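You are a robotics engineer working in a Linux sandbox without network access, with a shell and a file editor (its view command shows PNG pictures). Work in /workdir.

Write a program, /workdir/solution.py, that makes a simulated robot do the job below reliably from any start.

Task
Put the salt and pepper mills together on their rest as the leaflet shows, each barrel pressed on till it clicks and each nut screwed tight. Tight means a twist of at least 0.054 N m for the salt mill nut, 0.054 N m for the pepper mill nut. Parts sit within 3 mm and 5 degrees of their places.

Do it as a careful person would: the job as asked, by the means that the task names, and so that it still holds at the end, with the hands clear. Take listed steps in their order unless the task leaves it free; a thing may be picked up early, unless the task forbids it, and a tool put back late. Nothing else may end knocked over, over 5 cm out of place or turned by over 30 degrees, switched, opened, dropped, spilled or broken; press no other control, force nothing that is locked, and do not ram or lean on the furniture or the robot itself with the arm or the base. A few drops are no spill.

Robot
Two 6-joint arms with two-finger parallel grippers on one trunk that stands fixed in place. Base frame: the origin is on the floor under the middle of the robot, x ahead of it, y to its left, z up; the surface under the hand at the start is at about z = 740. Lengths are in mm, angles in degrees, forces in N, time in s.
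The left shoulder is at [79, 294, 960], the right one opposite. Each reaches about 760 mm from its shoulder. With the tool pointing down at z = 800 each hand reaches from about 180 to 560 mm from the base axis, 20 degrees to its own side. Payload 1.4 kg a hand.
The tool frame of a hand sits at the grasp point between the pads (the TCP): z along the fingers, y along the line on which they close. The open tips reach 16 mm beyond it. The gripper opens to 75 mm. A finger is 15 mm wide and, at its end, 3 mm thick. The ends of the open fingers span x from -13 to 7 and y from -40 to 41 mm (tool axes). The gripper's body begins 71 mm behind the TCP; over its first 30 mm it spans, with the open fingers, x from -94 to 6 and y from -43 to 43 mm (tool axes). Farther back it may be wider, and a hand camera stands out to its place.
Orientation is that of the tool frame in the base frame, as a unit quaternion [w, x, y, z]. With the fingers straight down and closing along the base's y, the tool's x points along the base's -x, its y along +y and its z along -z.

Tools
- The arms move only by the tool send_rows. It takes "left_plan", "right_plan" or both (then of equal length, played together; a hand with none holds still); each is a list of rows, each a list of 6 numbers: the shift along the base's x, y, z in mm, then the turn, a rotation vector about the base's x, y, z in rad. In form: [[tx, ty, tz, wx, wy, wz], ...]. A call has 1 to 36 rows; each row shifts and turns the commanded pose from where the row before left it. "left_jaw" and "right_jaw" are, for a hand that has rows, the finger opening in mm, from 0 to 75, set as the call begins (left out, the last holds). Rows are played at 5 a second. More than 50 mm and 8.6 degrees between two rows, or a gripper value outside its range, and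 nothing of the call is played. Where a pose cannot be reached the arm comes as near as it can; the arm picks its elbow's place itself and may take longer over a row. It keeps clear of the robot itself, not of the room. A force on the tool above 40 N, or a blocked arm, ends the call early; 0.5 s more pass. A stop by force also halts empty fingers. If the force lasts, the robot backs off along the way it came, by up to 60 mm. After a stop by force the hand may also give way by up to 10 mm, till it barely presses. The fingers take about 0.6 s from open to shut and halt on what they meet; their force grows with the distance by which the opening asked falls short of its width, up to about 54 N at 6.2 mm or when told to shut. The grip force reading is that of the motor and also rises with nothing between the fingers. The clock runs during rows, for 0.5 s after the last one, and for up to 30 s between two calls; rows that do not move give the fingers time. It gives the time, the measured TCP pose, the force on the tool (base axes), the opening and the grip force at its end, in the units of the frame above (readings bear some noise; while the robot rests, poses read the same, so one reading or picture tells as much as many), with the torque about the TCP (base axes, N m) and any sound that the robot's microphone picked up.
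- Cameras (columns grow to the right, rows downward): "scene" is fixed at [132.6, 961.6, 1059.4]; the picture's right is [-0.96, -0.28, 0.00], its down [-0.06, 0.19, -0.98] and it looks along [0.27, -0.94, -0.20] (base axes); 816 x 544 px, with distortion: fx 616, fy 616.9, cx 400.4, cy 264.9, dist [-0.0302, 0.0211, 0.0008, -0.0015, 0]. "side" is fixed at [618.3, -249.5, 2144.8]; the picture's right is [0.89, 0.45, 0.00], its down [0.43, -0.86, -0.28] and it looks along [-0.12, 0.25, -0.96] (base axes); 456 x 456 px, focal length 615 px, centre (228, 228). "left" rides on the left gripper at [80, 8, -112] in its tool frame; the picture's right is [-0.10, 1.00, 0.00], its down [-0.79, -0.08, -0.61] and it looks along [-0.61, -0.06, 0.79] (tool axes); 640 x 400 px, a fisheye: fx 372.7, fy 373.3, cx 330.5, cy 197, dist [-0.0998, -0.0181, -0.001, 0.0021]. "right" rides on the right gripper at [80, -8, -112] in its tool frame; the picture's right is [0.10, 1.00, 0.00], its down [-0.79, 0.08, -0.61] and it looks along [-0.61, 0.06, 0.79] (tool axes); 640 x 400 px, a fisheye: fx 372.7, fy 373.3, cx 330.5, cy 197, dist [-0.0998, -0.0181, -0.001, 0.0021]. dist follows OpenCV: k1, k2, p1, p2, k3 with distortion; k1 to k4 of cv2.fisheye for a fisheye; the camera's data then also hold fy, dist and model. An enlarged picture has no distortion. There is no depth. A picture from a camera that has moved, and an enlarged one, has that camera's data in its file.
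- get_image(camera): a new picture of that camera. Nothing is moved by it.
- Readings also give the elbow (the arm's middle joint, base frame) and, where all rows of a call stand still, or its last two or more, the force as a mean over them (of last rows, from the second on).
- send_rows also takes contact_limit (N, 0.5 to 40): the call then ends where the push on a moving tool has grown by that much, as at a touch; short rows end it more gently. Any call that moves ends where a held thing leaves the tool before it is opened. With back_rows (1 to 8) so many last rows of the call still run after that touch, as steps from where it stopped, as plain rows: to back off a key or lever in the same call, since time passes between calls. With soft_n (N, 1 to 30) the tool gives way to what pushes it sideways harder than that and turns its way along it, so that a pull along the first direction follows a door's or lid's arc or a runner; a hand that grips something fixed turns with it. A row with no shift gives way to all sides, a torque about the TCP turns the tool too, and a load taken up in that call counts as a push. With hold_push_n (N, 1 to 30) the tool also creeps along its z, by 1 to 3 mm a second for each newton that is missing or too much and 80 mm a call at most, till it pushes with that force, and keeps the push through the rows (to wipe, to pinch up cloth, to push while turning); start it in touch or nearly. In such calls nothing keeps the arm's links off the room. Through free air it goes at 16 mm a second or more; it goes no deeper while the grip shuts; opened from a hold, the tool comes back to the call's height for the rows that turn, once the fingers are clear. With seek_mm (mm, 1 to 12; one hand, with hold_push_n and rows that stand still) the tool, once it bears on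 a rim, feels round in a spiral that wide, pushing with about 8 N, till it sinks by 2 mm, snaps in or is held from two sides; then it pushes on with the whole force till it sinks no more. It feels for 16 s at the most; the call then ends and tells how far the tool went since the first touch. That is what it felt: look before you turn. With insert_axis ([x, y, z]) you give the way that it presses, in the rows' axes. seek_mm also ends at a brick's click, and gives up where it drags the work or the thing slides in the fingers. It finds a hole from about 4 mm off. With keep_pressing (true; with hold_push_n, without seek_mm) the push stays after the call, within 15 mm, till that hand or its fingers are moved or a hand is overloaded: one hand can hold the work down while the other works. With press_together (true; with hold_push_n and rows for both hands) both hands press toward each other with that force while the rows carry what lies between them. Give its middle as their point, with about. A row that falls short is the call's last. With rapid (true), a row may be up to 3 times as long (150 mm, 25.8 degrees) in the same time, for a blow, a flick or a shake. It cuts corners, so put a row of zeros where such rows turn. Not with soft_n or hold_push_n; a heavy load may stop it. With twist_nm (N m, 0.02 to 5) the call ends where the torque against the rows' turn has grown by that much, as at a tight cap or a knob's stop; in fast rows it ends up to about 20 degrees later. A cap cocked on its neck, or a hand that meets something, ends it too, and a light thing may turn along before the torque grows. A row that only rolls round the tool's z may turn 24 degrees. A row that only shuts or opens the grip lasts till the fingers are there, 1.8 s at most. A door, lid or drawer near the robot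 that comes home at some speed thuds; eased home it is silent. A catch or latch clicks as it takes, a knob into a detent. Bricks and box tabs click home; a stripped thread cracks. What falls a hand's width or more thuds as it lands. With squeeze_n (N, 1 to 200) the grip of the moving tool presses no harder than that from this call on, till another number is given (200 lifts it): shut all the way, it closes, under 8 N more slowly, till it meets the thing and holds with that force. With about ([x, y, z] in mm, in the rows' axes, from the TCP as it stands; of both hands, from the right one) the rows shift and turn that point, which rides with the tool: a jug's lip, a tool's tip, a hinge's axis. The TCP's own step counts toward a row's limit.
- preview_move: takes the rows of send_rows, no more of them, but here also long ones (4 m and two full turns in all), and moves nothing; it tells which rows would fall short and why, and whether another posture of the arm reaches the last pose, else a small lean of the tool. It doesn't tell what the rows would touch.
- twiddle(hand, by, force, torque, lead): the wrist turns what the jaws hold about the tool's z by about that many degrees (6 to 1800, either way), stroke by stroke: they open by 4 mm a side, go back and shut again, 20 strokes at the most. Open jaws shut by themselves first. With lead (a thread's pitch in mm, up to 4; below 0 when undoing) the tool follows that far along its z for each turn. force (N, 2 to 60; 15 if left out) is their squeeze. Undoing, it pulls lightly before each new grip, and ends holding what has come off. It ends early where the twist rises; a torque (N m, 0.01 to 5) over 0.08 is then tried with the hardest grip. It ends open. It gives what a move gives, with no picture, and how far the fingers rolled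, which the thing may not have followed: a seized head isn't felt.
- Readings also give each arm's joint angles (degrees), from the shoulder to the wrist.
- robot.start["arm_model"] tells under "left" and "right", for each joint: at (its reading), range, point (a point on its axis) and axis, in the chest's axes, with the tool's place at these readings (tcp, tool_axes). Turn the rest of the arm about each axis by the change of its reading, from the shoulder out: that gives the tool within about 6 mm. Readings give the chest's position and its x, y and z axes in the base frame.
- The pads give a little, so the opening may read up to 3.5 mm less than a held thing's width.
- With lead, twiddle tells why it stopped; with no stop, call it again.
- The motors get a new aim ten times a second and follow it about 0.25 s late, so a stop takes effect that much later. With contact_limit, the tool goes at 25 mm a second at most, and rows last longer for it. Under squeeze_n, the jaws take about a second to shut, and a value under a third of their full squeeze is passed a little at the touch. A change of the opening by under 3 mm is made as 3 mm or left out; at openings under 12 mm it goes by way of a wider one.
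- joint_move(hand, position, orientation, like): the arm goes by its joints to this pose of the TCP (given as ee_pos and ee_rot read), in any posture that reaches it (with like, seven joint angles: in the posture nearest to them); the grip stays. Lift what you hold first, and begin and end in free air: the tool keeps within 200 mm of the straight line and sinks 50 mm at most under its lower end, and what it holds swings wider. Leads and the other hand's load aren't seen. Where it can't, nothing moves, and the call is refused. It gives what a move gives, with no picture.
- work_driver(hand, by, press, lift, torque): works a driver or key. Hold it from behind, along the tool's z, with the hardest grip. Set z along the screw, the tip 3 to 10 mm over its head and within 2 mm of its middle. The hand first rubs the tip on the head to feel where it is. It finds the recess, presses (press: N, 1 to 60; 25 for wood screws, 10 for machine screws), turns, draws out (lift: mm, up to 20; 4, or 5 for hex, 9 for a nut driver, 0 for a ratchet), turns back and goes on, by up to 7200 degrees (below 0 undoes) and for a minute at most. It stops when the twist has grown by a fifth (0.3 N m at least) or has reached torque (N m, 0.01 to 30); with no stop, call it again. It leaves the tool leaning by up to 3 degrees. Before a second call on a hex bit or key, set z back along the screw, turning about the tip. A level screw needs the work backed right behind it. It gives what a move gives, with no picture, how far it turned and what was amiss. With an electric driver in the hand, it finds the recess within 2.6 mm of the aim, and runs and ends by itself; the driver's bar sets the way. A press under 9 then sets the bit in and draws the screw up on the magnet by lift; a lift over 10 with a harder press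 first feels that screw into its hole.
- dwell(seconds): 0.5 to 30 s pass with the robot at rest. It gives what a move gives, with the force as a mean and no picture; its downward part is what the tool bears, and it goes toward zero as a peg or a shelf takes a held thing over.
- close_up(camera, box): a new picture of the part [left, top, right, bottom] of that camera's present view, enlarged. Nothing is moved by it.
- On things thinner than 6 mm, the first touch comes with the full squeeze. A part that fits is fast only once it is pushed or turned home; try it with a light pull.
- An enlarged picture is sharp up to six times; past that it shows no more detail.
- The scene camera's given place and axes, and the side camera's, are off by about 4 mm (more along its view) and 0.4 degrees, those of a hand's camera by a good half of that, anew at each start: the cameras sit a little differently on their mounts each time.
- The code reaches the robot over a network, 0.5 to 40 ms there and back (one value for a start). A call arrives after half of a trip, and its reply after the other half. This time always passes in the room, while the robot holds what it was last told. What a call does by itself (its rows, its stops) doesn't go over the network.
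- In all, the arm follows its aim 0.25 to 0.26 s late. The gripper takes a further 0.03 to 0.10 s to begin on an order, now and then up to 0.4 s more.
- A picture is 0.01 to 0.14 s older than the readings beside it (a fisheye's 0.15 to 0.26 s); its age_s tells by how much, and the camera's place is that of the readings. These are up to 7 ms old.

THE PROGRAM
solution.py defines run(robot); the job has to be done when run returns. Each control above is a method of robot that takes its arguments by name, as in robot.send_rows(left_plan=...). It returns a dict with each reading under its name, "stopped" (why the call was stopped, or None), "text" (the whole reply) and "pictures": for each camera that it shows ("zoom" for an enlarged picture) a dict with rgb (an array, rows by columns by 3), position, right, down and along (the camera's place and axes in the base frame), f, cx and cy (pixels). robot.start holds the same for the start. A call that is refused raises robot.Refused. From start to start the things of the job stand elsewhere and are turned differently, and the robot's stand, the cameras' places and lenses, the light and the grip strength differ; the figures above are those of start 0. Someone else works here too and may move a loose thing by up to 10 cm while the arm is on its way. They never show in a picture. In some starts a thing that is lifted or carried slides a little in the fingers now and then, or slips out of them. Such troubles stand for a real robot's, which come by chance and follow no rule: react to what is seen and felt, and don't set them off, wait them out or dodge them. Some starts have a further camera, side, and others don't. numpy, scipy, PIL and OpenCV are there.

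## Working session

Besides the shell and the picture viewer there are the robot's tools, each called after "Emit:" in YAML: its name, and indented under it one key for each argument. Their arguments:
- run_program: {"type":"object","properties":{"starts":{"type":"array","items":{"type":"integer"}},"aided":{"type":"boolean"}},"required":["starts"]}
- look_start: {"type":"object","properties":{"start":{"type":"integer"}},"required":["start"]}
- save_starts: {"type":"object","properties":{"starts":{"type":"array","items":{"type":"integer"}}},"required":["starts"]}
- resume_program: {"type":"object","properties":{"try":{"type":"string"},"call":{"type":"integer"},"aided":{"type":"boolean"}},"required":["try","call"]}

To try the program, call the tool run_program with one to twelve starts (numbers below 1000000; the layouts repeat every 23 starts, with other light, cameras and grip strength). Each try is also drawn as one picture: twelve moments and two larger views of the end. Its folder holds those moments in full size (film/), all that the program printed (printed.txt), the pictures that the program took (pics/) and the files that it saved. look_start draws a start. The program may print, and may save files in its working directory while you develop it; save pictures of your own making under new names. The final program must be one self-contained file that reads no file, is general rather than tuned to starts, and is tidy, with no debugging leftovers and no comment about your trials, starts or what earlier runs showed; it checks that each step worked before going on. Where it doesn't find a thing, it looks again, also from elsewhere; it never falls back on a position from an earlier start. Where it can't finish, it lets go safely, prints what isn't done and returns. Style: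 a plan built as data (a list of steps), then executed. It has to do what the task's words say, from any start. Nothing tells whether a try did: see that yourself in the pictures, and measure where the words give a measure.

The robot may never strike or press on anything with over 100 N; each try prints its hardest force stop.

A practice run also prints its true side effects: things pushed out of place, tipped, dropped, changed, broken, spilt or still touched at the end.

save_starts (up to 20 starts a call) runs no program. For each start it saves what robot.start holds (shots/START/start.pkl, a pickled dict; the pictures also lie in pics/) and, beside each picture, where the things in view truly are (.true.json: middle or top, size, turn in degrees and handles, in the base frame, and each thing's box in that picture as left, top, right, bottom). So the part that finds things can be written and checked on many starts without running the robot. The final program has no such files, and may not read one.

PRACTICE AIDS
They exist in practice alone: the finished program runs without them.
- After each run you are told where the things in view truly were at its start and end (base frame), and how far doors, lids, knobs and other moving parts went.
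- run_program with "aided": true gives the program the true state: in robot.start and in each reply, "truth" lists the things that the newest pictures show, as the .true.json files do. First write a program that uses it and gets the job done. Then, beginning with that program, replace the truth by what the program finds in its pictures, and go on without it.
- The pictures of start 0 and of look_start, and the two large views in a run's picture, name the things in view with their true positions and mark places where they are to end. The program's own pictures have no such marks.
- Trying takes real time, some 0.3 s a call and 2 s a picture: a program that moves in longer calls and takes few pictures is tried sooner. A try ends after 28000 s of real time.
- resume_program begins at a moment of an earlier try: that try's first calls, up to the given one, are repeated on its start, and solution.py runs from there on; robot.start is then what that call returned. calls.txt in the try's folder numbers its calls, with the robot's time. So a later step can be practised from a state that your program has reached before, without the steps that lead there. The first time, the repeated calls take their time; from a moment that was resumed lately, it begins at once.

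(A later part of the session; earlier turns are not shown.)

Emit:
run_program:
  starts: [272,274,275,276,288]
  aided: false

```text
start 272: the program ran to its end; ended at 1377 s after 877 calls; force stops 0; side effects: none; picture: runs/037_start272/film.png
truly, at the start (base frame, mm): mill rest middle [535.0, 144.0, 750.0], turned -89.0 degrees; salt mill foot middle [309.0, -157.0, 754.0], turned 102.0 degrees; salt mill shaft middle [476.0, -153.0, 828.0], turned -108.0 degrees; salt burr ring middle [369.0, 223.0, 751.0], turned -3.0 degrees; spacer sleeve middle [623.0, 23.0, 751.0], turned -49.0 degrees; guide collar middle [566.0, -330.0, 749.0], turned 36.0 degrees; salt mill head middle [645.0, 93.0, 758.0], turned 98.0 degrees; pepper mill foot middle [533.0, 352.0, 754.0], turned -2.0 degrees; pepper mill shaft middle [497.0, -93.0, 828.0], turned -83.0 degrees; pepper burr ring middle [318.0, -67.0, 751.0], turned -52.0 degrees; spacer sleeve middle [304.0, 138.0, 751.0], turned -64.0 degrees; guide collar middle [502.0, -13.0, 749.0], turned -153.0 degrees; pepper mill head middle [298.0, 20.0, 758.0], turned 149.0 degrees; salt mill barrel middle [350.0, 317.0, 766.0], turned 5.0 degrees; salt mill nut middle [366.0, 5.0, 749.0], turned 76.0 degrees; pepper mill barrel middle [756.0, -187.0, 766.0], turned 78.0 degrees
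truly, at the end (base frame, mm): mill rest middle [535.0, 144.0, 750.0], turned -89.0 degrees; salt mill foot middle [545.0, 194.0, 767.0], turned 169.0 degrees; salt mill shaft middle [545.0, 194.0, 829.0], turned -100.0 degrees; salt burr ring middle [545.0, 194.0, 780.0], turned -11.0 degrees; spacer sleeve middle [546.0, 94.0, 792.0], turned -66.0 degrees; guide collar middle [545.0, 195.0, 860.0], turned 115.0 degrees; salt mill head middle [645.0, 93.0, 758.0], turned 98.0 degrees; pepper mill foot middle [546.0, 94.0, 767.0], turned -21.0 degrees; pepper mill shaft middle [546.0, 94.0, 829.0], turned -21.0 degrees; pepper burr ring middle [547.0, 94.0, 780.0], turned -20.0 degrees; spacer sleeve middle [546.0, 194.0, 792.0], turned -30.0 degrees; guide collar middle [546.0, 94.0, 860.0], turned -143.0 degrees; pepper mill head middle [298.0, 20.0, 758.0], turned 149.0 degrees; salt mill barrel middle [545.0, 195.0, 815.0], turned 170.0 degrees; salt mill nut middle [366.0, 5.0, 749.0], turned 76.0 degrees; pepper mill barrel middle [546.0, 94.0, 815.0], turned -168.0 degrees
Trying again to fit the pepper mill's shaft, because the shaft is held up 12 mm above its seat.
Trying again to fit the salt mill's head, because no way is found to bring the head to its place.
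Trying again to fit the salt mill's head, because no way is found to bring the head to its place.
Trying again to fit the salt mill's head, because no way is found to bring the head to its place.
Trying again to fit the salt mill's head, because no way is found to bring the head to its place.
Trying again to fit the salt mill's head, because no way is found to bring the head to its place.
Trying again to fit the salt mill's head, because no way is found to bring the head to its place.
Trying again to fit the salt mill's head, because no way is found to bring the head to its place.
Trying again to fit the salt mill's head, because no way is found to bring the head to its place.
Trying again to fit the salt mill's head, because no way is found to bring the head to its place.
Trying again to fit the salt mill's head, because no way is found to bring the head to its place.
Trying again to fit the salt mill's head, because no way is found to bring the head to its place.
Trying again to fit the salt mill's head, because no way is found to bring the head to its place.
Trying again to fit the salt mill's head, because no way is found to bring the head to its place.
Trying again to fit the salt mill's head, because no way is found to bring the head to its place.
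Stopped because no way is found to bring the head to its place. Not done: fit the salt mill's head; fit the pepper mill's head; fit the salt mill's nut; screw down the salt mill's nut; tighten the salt mill's nut; fit the pepper mill's nut; screw down the pepper mill's nut; tighten the pepper mill's nut; look the mills over

start 274: the program ran to its end; ended at 2175 s after 1346 calls; force stops 0; side effects: none; picture: runs/037_start274/film.png
truly, at the start (base frame, mm): mill rest middle [483.0, 10.0, 750.0], turned -86.0 degrees; salt mill foot middle [344.0, 112.0, 754.0], turned 147.0 degrees; salt mill shaft middle [658.0, -163.0, 828.0], turned -65.0 degrees; salt burr ring middle [470.0, 410.0, 751.0], turned 151.0 degrees; spacer sleeve middle [579.0, 233.0, 751.0], turned 67.0 degrees; guide collar middle [622.0, 50.0, 749.0], turned 18.0 degrees; salt mill head middle [353.0, -136.0, 758.0], turned 113.0 degrees; pepper mill foot middle [385.0, 288.0, 754.0], turned 110.0 degrees; pepper mill shaft middle [631.0, -105.0, 828.0], turned -40.0 degrees; pepper burr ring middle [471.0, -170.0, 751.0], turned 168.0 degrees; spacer sleeve middle [379.0, -265.0, 751.0], turned 58.0 degrees; guide collar middle [343.0, -51.0, 749.0], turned 9.0 degrees; pepper mill head middle [309.0, 204.0, 758.0], turned 97.0 degrees; salt mill barrel middle [503.0, 218.0, 766.0], turned -59.0 degrees; salt mill nut middle [683.0, -241.0, 749.0], turned -179.0 degrees; pepper mill barrel middle [565.0, -296.0, 766.0], turned -158.0 degrees
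truly, at the end (base frame, mm): mill rest middle [483.0, 10.0, 750.0], turned -86.0 degrees; salt mill foot middle [490.0, 60.0, 767.0], turned 145.0 degrees; salt mill shaft middle [490.0, 59.0, 829.0], turned -161.0 degrees; salt burr ring middle [490.0, 60.0, 780.0], turned 145.0 degrees; guide collar middle [490.0, 60.0, 859.0], turned 14.0 degrees; salt mill head middle [490.0, 59.0, 878.0], turned 25.0 degrees; pepper mill foot middle [498.0, -40.0, 767.0], turned 27.0 degrees; pepper mill shaft middle [498.0, -39.0, 829.0], turned 53.0 degrees; pepper burr ring middle [497.0, -39.0, 780.0], turned -153.0 degrees; spacer sleeve middle [490.0, 59.0, 792.0], turned -8.0 degrees; guide collar middle [498.0, -39.0, 859.0], turned -6.0 degrees; pepper mill head middle [498.0, -39.0, 878.0], turned 149.0 degrees; salt mill barrel middle [490.0, 60.0, 815.0], turned 135.0 degrees; salt mill nut middle [490.0, 59.0, 906.0], turned 142.0 degrees; pepper mill barrel middle [497.0, -39.0, 815.0], turned -90.0 degrees; pepper mill nut middle [498.0, -39.0, 906.0], turned -54.0 degrees
Trying again to fit the salt mill's foot, because the foot is not where it should be.
The salt mill's nut has taken a twist of 0.17 N m.
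The pepper mill's nut has taken a twist of 0.28 N m.
Both mills are put together.

start 275: the program ran to its end; ended at 577 s after 333 calls; force stops 0; side effects: none; picture: runs/037_start275/film.png
truly, at the start (base frame, mm): mill rest middle [457.0, 87.0, 750.0], turned 177.0 degrees; salt mill foot middle [388.0, -114.0, 754.0], turned -35.0 degrees; salt mill shaft middle [673.0, -200.0, 828.0], turned -60.0 degrees; salt burr ring middle [694.0, 365.0, 751.0], turned 110.0 degrees; spacer sleeve middle [557.0, 388.0, 751.0], turned -156.0 degrees; guide collar middle [530.0, -180.0, 749.0], turned 115.0 degrees; salt mill head middle [600.0, -28.0, 758.0], turned -42.0 degrees; pepper mill foot middle [486.0, 321.0, 754.0], turned -70.0 degrees; pepper mill shaft middle [640.0, -145.0, 828.0], turned -35.0 degrees; pepper burr ring middle [503.0, -331.0, 751.0], turned -52.0 degrees; spacer sleeve middle [611.0, 39.0, 751.0], turned 166.0 degrees; guide collar middle [627.0, 94.0, 749.0], turned -33.0 degrees; pepper mill head middle [439.0, 230.0, 758.0], turned -165.0 degrees; salt mill barrel middle [618.0, 226.0, 766.0], turned -151.0 degrees; salt mill nut middle [410.0, -259.0, 749.0], turned 34.0 degrees; pepper mill barrel middle [495.0, -60.0, 766.0], turned -148.0 degrees
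truly, at the end (base frame, mm): mill rest middle [457.0, 87.0, 750.0], turned 177.0 degrees; salt mill foot middle [506.0, 74.0, 767.0], turned -31.0 degrees; salt mill shaft middle [506.0, 75.0, 829.0], turned -28.0 degrees; salt burr ring middle [738.0, 447.0, 751.0], turned 107.0 degrees; spacer sleeve middle [557.0, 388.0, 751.0], turned -156.0 degrees; guide collar middle [530.0, -180.0, 749.0], turned 115.0 degrees; salt mill head middle [600.0, -28.0, 758.0], turned -42.0 degrees; pepper mill foot middle [407.0, 80.0, 767.0], turned -40.0 degrees; pepper mill shaft middle [406.0, 80.0, 829.0], turned -42.0 degrees; pepper burr ring middle [503.0, -331.0, 751.0], turned -52.0 degrees; spacer sleeve middle [611.0, 39.0, 751.0], turned 166.0 degrees; guide collar middle [627.0, 94.0, 749.0], turned -33.0 degrees; pepper mill head middle [439.0, 230.0, 758.0], turned -165.0 degrees; salt mill barrel middle [618.0, 226.0, 766.0], turned -151.0 degrees; salt mill nut middle [410.0, -259.0, 749.0], turned 34.0 degrees; pepper mill barrel middle [495.0, -60.0, 766.0], turned -148.0 degrees
Trying again to fit the salt mill's ring, because no way is found to bring the ring to its place.
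Trying again to fit the salt mill's ring, because no way is found to bring the ring to its place.
Trying again to fit the salt mill's ring, because no way is found to bring the ring to its place.
Trying again to fit the salt mill's ring, because no way is found to bring the ring to its place.
Trying again to fit the salt mill's ring, because no way is found to bring the ring to its place.
Trying again to fit the salt mill's ring, because no way is found to bring the ring to its place.
Trying again to fit the salt mill's ring, because no way is found to bring the ring to its place.
Trying again to fit the salt mill's ring, because no way is found to bring the ring to its place.
Trying again to fit the salt mill's ring, because no way is found to bring the ring to its place.
Trying again to fit the salt mill's ring, because no way is found to bring the ring to its place.
Trying again to fit the salt mill's ring, because no way is found to bring the ring to its place.
Trying again to fit the salt mill's ring, because no way is found to bring the ring to its place.
Trying again to fit the salt mill's ring, because no way is found to bring the ring to its place.
Stopped because no way is found to bring the ring to its place. Not done: fit the salt mill's ring; fit the pepper mill's ring; fit the salt mill's sleeve; fit the pepper mill's sleeve; fit the salt mill's barrel; press home the salt mill's barrel; fit the pepper mill's barrel; press home the pepper mill's barrel; fit the salt mill's collar; fit the pepper mill's collar; fit the salt mill's head; fit the pepper mill's head; fit the salt mill's nut; screw down the salt mill's nut; tighten the salt mill's nut; fit the pepper mill's nut; screw down the pepper mill's nut; tighten the pepper mill's nut; look the mills over

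start 276: the program ran to its end; ended at 2373 s after 1507 calls; force stops 0; side effects: none; picture: runs/037_start276/film.png
truly, at the start (base frame, mm): mill rest middle [354.0, 15.0, 750.0], turned -165.0 degrees; salt mill foot middle [583.0, -258.0, 754.0], turned -120.0 degrees; salt mill shaft middle [590.0, -157.0, 828.0], turned -90.0 degrees; salt burr ring middle [470.0, 184.0, 751.0], turned 86.0 degrees; spacer sleeve middle [567.0, -7.0, 751.0], turned 97.0 degrees; guide collar middle [751.0, -186.0, 749.0], turned 84.0 degrees; salt mill head middle [519.0, 86.0, 758.0], turned 162.0 degrees; pepper mill foot middle [566.0, 411.0, 754.0], turned -169.0 degrees; pepper mill shaft middle [589.0, -93.0, 828.0], turned -65.0 degrees; pepper burr ring middle [722.0, -90.0, 751.0], turned 174.0 degrees; spacer sleeve middle [620.0, 149.0, 751.0], turned -43.0 degrees; guide collar middle [600.0, 79.0, 749.0], turned -129.0 degrees; pepper mill head middle [248.0, 246.0, 758.0], turned 40.0 degrees; salt mill barrel middle [510.0, 293.0, 766.0], turned -31.0 degrees; salt mill nut middle [377.0, -98.0, 749.0], turned -57.0 degrees; pepper mill barrel middle [457.0, -206.0, 766.0], turned -91.0 degrees
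truly, at the end (base frame, mm): mill rest middle [354.0, 15.0, 750.0], turned -165.0 degrees; salt mill foot middle [405.0, 18.0, 767.0], turned -41.0 degrees; salt mill shaft middle [404.0, 17.0, 829.0], turned -144.0 degrees; salt burr ring middle [405.0, 17.0, 780.0], turned 139.0 degrees; spacer sleeve middle [405.0, 17.0, 792.0], turned 13.0 degrees; guide collar middle [404.0, 17.0, 859.0], turned 102.0 degrees; salt mill head middle [404.0, 17.0, 878.0], turned 42.0 degrees; pepper mill foot middle [308.0, -8.0, 767.0], turned 61.0 degrees; pepper mill shaft middle [308.0, -8.0, 829.0], turned 39.0 degrees; pepper burr ring middle [308.0, -7.0, 780.0], turned -119.0 degrees; spacer sleeve middle [307.0, -8.0, 792.0], turned 0.0 degrees; guide collar middle [308.0, -8.0, 859.0], turned -173.0 degrees; pepper mill head middle [308.0, -8.0, 878.0], turned 135.0 degrees; salt mill barrel middle [405.0, 17.0, 815.0], turned 87.0 degrees; salt mill nut middle [404.0, 17.0, 906.0], turned -142.0 degrees; pepper mill barrel middle [308.0, -8.0, 815.0], turned -131.0 degrees
Trying again to fit the salt mill's foot, because the foot is not where it should be.
Trying again to fit the salt mill's foot, because the right arm was stopped: stopped in row 7 (right hand): the held thing left the tool; the commanded pose is now the measured one.
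Trying again to fit the salt mill's head, because the left arm was stopped: stopped in row 9 (left hand): the held thing left the tool; the commanded pose is now the measured one.
Trying again to fit the salt mill's head, because the left arm was stopped: stopped in row 9 (left hand): the held thing left the tool; the commanded pose is now the measured one.
The salt mill's nut has taken a twist of 0.17 N m.
The pepper mill's nut has taken a twist of 0.21 N m.
Both mills are put together.

start 288: the program ran to its end; ended at 2438 s after 1501 calls; force stops 0; side effects: none; picture: runs/037_start288/film.png
truly, at the start (base frame, mm): mill rest middle [445.0, 5.0, 750.0], turned 7.0 degrees; salt mill foot middle [336.0, -126.0, 754.0], turned -61.0 degrees; salt mill shaft middle [627.0, -73.0, 828.0], turned -83.0 degrees; salt burr ring middle [558.0, 364.0, 751.0], turned 116.0 degrees; spacer sleeve middle [332.0, 186.0, 751.0], turned 138.0 degrees; guide collar middle [412.0, -248.0, 749.0], turned -93.0 degrees; salt mill head middle [590.0, 140.0, 758.0], turned 26.0 degrees; pepper mill foot middle [454.0, 307.0, 754.0], turned 24.0 degrees; pepper mill shaft middle [619.0, -9.0, 828.0], turned -58.0 degrees; pepper burr ring middle [714.0, -152.0, 751.0], turned 123.0 degrees; spacer sleeve middle [488.0, 217.0, 751.0], turned 71.0 degrees; guide collar middle [442.0, 132.0, 749.0], turned -36.0 degrees; pepper mill head middle [302.0, 249.0, 758.0], turned 145.0 degrees; salt mill barrel middle [572.0, 252.0, 766.0], turned -27.0 degrees; salt mill nut middle [434.0, -92.0, 749.0], turned -102.0 degrees; pepper mill barrel middle [640.0, -371.0, 766.0], turned 25.0 degrees
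truly, at the end (base frame, mm): mill rest middle [445.0, 5.0, 750.0], turned 7.0 degrees; salt mill foot middle [393.0, 9.0, 767.0], turned -44.0 degrees; salt mill shaft middle [393.0, 10.0, 829.0], turned 77.0 degrees; salt burr ring middle [393.0, 9.0, 780.0], turned -43.0 degrees; spacer sleeve middle [492.0, 22.0, 792.0], turned -40.0 degrees; guide collar middle [393.0, 10.0, 859.0], turned -79.0 degrees; salt mill head middle [393.0, 10.0, 878.0], turned 171.0 degrees; pepper mill foot middle [493.0, 21.0, 767.0], turned -33.0 degrees; pepper mill shaft middle [493.0, 22.0, 829.0], turned 148.0 degrees; pepper burr ring middle [493.0, 21.0, 780.0], turned 147.0 degrees; spacer sleeve middle [393.0, 10.0, 792.0], turned 165.0 degrees; guide collar middle [493.0, 21.0, 860.0], turned -70.0 degrees; pepper mill head middle [493.0, 22.0, 878.0], turned -26.0 degrees; salt mill barrel middle [393.0, 9.0, 815.0], turned 106.0 degrees; salt mill nut middle [393.0, 10.0, 906.0], turned 84.0 degrees; pepper mill barrel middle [493.0, 21.0, 815.0], turned -6.0 degrees
Trying again to fit the pepper mill's barrel, because the barrel is not where it should be.
The salt mill's nut has taken a twist of 0.30 N m.
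The pepper mill's nut has taken a twist of 0.16 N m.
Both mills are put together.
```

```bash
cd /workdir && ls m/ && grep -n "no way is found" -r m/ && ls -la --time-style=full-iso runs/037_start*/printed.txt && tail -n 30 runs/037_start272/calls.txt | cut -c1-260 && tail -n 20 runs/037_start275/calls.txt | cut -c1-260; nproc; uptime
```

```text
a_geometry.py
b_shapes.py
c_vision.py
d_belief.py
e_arm.py
f_scene.py
g_planner.py
h_job.py
m/h_job.py:591:        raise Trouble(f'no way is found to bring the {part.kind} to its place')
-rw-r--r-- 1 agent agent 1794 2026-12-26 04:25:02.879528934 +0000 runs/037_start272/printed.txt
-rw-r--r-- 1 agent agent  219 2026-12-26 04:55:06.363605002 +0000 runs/037_start274/printed.txt
-rw-r--r-- 1 agent agent 1900 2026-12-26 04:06:32.907482117 +0000 runs/037_start275/printed.txt
-rw-r--r-- 1 agent agent  761 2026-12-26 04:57:14.763610418 +0000 runs/037_start276/printed.txt
-rw-r--r-- 1 agent agent  225 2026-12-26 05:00:45.563619309 +0000 runs/037_start288/printed.txt
848 1242.6 s send_rows
849 1244.0 s send_rows
850 1252.4 s send_rows
851 1253.7 s send_rows
852 1261.7 s send_rows
853 1263.0 s send_rows
854 1271.2 s send_rows
855 1272.5 s send_rows
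856 1280.8 s send_rows
857 1282.2 s send_rows
858 1290.6 s send_rows
859 1291.9 s send_rows
860 1300.4 s send_rows
861 1301.7 s send_rows
862 1308.9 s send_rows
863 1310.3 s send_rows
864 1317.5 s send_rows
865 1318.8 s send_rows
866 1326.9 s send_rows
867 1328.2 s send_rows
868 1336.0 s send_rows
869 1337.3 s send_rows
870 1345.8 s send_rows
871 1347.1 s send_rows
872 1355.4 s send_rows
873 1356.8 s send_rows
874 1364.8 s send_rows
875 1366.1 s send_rows
876 1371.3 s send_rows
877 1376.5 s send_rows
314 452.5 s close_up
315 463.5 s send_rows
316 469.0 s send_rows
317 469.0 s close_up
318 469.2 s close_up
319 477.2 s send_rows
320 484.7 s send_rows
321 491.8 s send_rows
322 499.8 s send_rows
323 507.4 s send_rows
324 514.9 s send_rows
325 522.9 s send_rows
326 531.2 s send_rows
327 539.0 s send_rows
328 546.7 s send_rows
329 554.4 s send_rows
330 561.1 s send_rows
331 568.1 s send_rows
332 572.9 s send_rows
333 577.2 s send_rows
2
 05:02:25 up 22:13,  0 users,  load average: 0.11, 0.07, 0.11
```

```bash
cd /workdir && grep -n "^def \|^class \|^    def " solution.py
```

```text
25:class Trouble(Exception):
29:class NoPath(Trouble):
33:class Slip(Trouble):
37:class Hopeless(Exception):
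43:def unit(v):
47:def wrap(angle, period=2 * np.pi):
51:def spin(axis, angle):
63:def shift(x=0.0, y=0.0, z=0.0):
71:def pose(position, rotation):
77:def inverse(T):
84:def carry(T, points):
89:def from_twist(x):
93:def to_twist(T):
97:def adjoint(T):
105:def between(A, B, part):
110:def swung(centre, angle):
115:def tilt(T):
119:def heading(T):
123:def tool_turn(yaw, pitch):
138:def shoulder(side):
142:def links(side, q):
155:def forward(side, q):
159:def joint_twists(side, q):
167:def jacobian(side, q):
172:def rises(side, q, point):
177:def gravity_torques(side, q):
186:def joints_for(side, T):
211:def pick_edges(edges, chosen):
215:def join_edges(parts):
219:def moved_edges(T, edges):
223:def polyline(corners, step=1.0):
232:def arc(centre, radius, step, start=0.0, sweep=2 * np.pi):
238:def grid(*axes):
242:def box_corners(low, high):
246:def box_edges(low, high, eye, step=1.0):
256:def evened(edges, eye, centre, step):
262:class Hull:
265:    def __init__(self, corners):
269:    def distance(self, points):
272:    def hides(self, eye, points, grow=-0.1):
279:class Block(Hull):
284:    def __init__(self, low, high, lines, period):
290:    def edges(self, eye, key=None):
293:    def leans(self, T):
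297:class Lathe:
306:    def __init__(self, section, tilts, key=None, key_period=None, bands=None):
328:    def leans(self, T):
331:    def _resting(self, angle):
336:    def _spread(counts):
340:    def hides(self, eye, points):
352:    def turned_edges(self, eye):
372:    def edges(self, eye, key=None):
376:    def wall(self, eye):
385:    def key_edges(self, eye, angle):
389:    def distance(self, points):
397:class Shaft(Lathe):
400:    def edges(self, eye, key=None):
408:def slot_edges(shape, eye):
422:def lug_edges(shape, eye):
429:def square_hole_edges(shape, eye):
433:def bar_edges(shape, eye):
439:def rounded_rectangle(a, b, z, radius):
448:def rest_lines():
454:def finger_lines():
511:def hand_hides(eye, points, opening, grow):
519:def thinned(edges, count):
523:def sample(image, pixels):
530:class View:
533:    def __init__(self, picture):
546:    def field(self, level):
553:    def project(self, points):
556:    def rays(self, pixels):
559:    def holds(self, pixels, margin=4):
562:    def agreement(self, edges, level):
571:    def relief(self, edges):
579:    def match(self, edges, reach):
600:def normal_motion(view, T, edges, plane):
607:def twisted(T, twists):
613:def best_apart(places, scores, gap, count):
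622:def search(view, T, root, edges):
644:def refine(view, T, prior, root, edges_at):
663:def fit(view, prior, covariance, edges_at):
674:class Template:
677:    def __init__(self, shape):
683:    def scores(self, view, open_view, poses, level, every):
696:def detect(view, camera, open_view, template, resting, spots, floor, count):
715:    def poses(at):
718:    def rate(at, level, every):
737:def spread(x, y, z, roll_deg, pitch_deg, yaw_deg):
742:def turned(T, covariance):
747:class Belief:
750:    def __init__(self):
754:    def enrol(self, member, covariance):
760:    def rows(self, columns):
763:    def replace(self, columns, rows, noise=0.0):
769:    def update(self, H, information, pull):
780:class Frame:
783:    def __init__(self, belief, parent, local, covariance):
788:    def pose(self):
791:    def sensitivity(self):
796:    def seen_from(self, other):
803:    def correct(self, twist):
806:    def reset(self, parent, local, covariance):
810:    def hang_on(self, parent):
815:    def loosen(self, covariance):
818:    def confine(self, other, point, axis, value, deviation):
826:class Hand:
838:    def __init__(self, belief, side, q):
844:    def correct(self, change):
848:    def stand(self):
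852:    def causes(self, q):
855:    def bend(self, q):
858:    def at(self, q):
861:    def readings_for(self, T):
867:    def sensitivity(self):
872:    def follow(self, path):
882:    def drift(self, kept, added):
888:def camera_mount(side):
893:def joint_readings(side, reply):
903:def step_between(A, B):
908:def model_error(T, points):
922:def parking(side):
926:def joint_path(side, corners):
936:def crowded_ends(length, count):
941:def paced(side, corners, pace):
951:class Arm:
957:    def __init__(self, robot, belief, side):
969:    def opening(self):
973:    def wrench(self):
978:    def stationed(self, poses):
985:    def read(self, reply):
991:    def play(self, path, jaw=None, **options):
1007:    def fell_short(self):
1021:    def hold(self, rows, **options):
1024:    def open(self, jaw):
1032:    def relax(self, still=0, **options):
1036:    def shut(self, squeeze):
1042:    def has(self, part):
1046:    def rebase(self, part=0.8, wanted=None):
1051:    def drop_trim(self):
1054:    def reaches(self, T):
1057:    def joints(self, T, push=0.0, point=GRIP_POINT):
1064:    def move(self, corners, pace=32, still=2, **options):
1068:    def glide(self, T, pace=12, **options):
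1074:    def miss(self, T, point=GRIP_POINT):
1078:    def settle(self, T, point=GRIP_POINT, tolerance=1.1):
1086:    def picture(self, points=None):
1126:def lying(shape, T, shift_mm, turn_deg):
1135:def within_reach(point):
1139:def shows_burr(found):
1145:class Thing(Frame):
1148:    def __init__(self, belief):
1152:    def become(self, kind, parent, local, covariance, doubt):
1158:    def forget_key(self):
1162:    def key(self):
1166:    def feel_key(self, direction):
1173:    def tone(self):
1178:    def trust(self):
1183:    def keyed_pose(self):
1187:    def centre(self):
1191:    def corners(self):
1194:    def edges(self, T):
1198:class Scene:
1201:    def __init__(self, belief, arms):
1206:    def of_kind(self, kind):
1209:    def add(self, kind, parent, local, covariance, doubt):
1220:    def lose(self, thing):
1226:    def standing_in(self, holder):
1229:    def dismiss(self, thing):
1234:    def unhidden(self, arm, view, thing):
1256:    def measure(self, arm, view, thing, doubt=0.0, least_shown=0.0):
1268:    def observe(self, arm, view, thing, least_shown=0.15, doubt=1):
1294:    def read_key(self, arm, view, thing, T):
1313:    def read_tone(self, arm, view, thing):
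1332:    def look(self, arms, *things, frame=None, doubt=1):
1350:    def see_fingers(self, arm):
1355:    def sightings(self, arm, view, restings, hint=None):
1391:    def explained(self, point, eye):
1395:    def nearest(self, points):
1399:    def scan(self, arm, restings, least=0.0):
1427:    def floor(self, places):
1435:    def laid(self, kind, T):
1444:    def find_shafts(self, arm, holder):
1454:    def map_table(self, arm, view):
1487:def grasps(kind):
1492:def origin_of(part):
1496:def short_of(value, wanted, scale):
1500:def cheapest(turned_costs, place):
1504:def skins(things):
1508:def link_balls(arm, q):
1513:def hand_corners(arm, opening):
1520:def wires(hulls, step):
1532:def gaps(arm, T, q, opening, points, off_fingers=True):
1548:def guarded_gaps(arm, q, other_arm):
1556:def own_gaps(arm, q, corners):
1565:class Planner:
1566:    def __init__(self, scene, arms):
1572:    def shun_latest(self):
1576:    def take_stock(self):
1584:    def obstacles(self, arm, now=False):
1592:    def clearance(self, arm, T, q, opening, beside=(), absent=(), now=False):
1603:    def room(self, arm, T, opening, absent=()):
1606:    def roomiest(self, arm, T, width, absent=()):
1611:    def strain(self, arm, T, opening, beside=(), absent=(), sight=None):
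1633:    def strain_at(self, arm, part, place, T):
1642:    def grasp_costs(self, part, place):
1651:    def grasp_faults(part):
1663:    def free_places(self, part, poses=None):
1679:    def turned_costs(self, part, place):
1684:    def detours(self, part, goal):
1693:    def plan(self, part, origin, goal=None):
1705:    def blockers(self, part, origin, goal, loose):
1716:    def best_turn(self, arm, place):
1725:    def choose_place(self, arm, goal):
1733:    def presser(self, barrel, upright, beside):
1751:    def stroke(self, arm, nut, beside, longest):
1762:    def side_grips(self, arm, head, beside):
1770:    def side_views(self, arm, nut, _):
1775:    def two_hands(self, stations, part, nut, beside, longest):
1792:    def vantage(self, arm, point, distance, yaw, pitch, across=None):
1810:    def way_up(arm, T, level, back):
1824:    def route(self, arm, goal, opening):
1862:def first_stroke(centre):
1867:class Mill:
1868:    def __init__(self, name, x):
1873:    def covers(self, part):
1878:class Job:
1879:    def __init__(self, robot):
1889:    def rest(self):
1894:    def travel(self, arm, T, jaw=None):
1904:    def go(self, arm, T, jaw=None):
1917:    def park(self, arm):
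1923:    def sees(self, arm, thing):
1930:    def see(self, arm, thing):
1939:    def lose(self, thing):
1943:    def survey(self, order):
1954:    def visit(self, point, distance, aside=0.0):
1967:    def tour(self, place, *asides):
1975:    def look_again(self, thing, aside):
1979:    def is_real(self, thing):
1986:    def sees_in_mill(self, mill, part):
1997:    def seek(self, thing):
2014:    def has_rest(self):
2017:    def find_rest(self):
2027:    def calibrate(self):
2037:    def sift(self):
2047:    def find_parts(self):
2066:    def tell_apart(self):
2075:    def choose_part(self, mill, kind):
2083:    def come_down_on(self, arm, part, grasp):
2105:    def grip(self, arm, part, T):
2131:    def lift(self, arm):
2149:    def let_go(self, arm):
2155:    def back_off(arm, height):
2161:    def lower(self, arm, pose_at, entry, bottom):
2196:    def height(part, pose_at):
2199:    def wiggle(self, arm, pose_at, twist):
2212:    def set_down(self, arm, T):
2228:    def put_aside(self, arm):
2240:    def empty_hands(self, but=None):
2247:    def seat_pose(self, mill, kind):
2253:    def on_mill(self, mill, point):
2256:    def standing(self, mill):
2260:    def approach(kind):
2264:    def goal(self, mill, kind):
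2277:    def on_axis(self, mill, part, guide, turn, height):
2286:    def watchers(self, arm, drop):
2302:    def line_up(self, arm, watchers, mill, guide, turn, height):
2317:    def insert(self, arm, mill, turn):
2348:    def leave(self, arm, mill, height):
2362:    def seat(self, mill, part, height=0.0):
2375:    def unseat(self, part):
2380:    def above_seat_held(self, mill, part):
2383:    def above_seat(self, mill, kind):
2390:    def is_fitted(self, mill, kind):
2395:    def fit_part(self, mill, kind):
2418:    def clear_way(self, part, origin, goal):
2431:    def press_barrel(self, mill):
2463:    def press(arm, T):
2477:    def swing(arm, centre, T, angle, push):
2482:    def stroke(self, arm, nut, on_nut, angle, squeeze):
2499:    def run_down_nut(self, mill):
2527:    def reach_round(self, arm, head, T):
2538:    def tighten_nut(self, mill):
2565:    def look_over(self):
2575:    def unload(self):
2588:    def recover(self, afresh):
2596:    def clear_hands(self):
2603:    def withdraw(self):
2607:    def undone(self, plan):
2610:    def work(self, plan):
2651:def run(robot):
```

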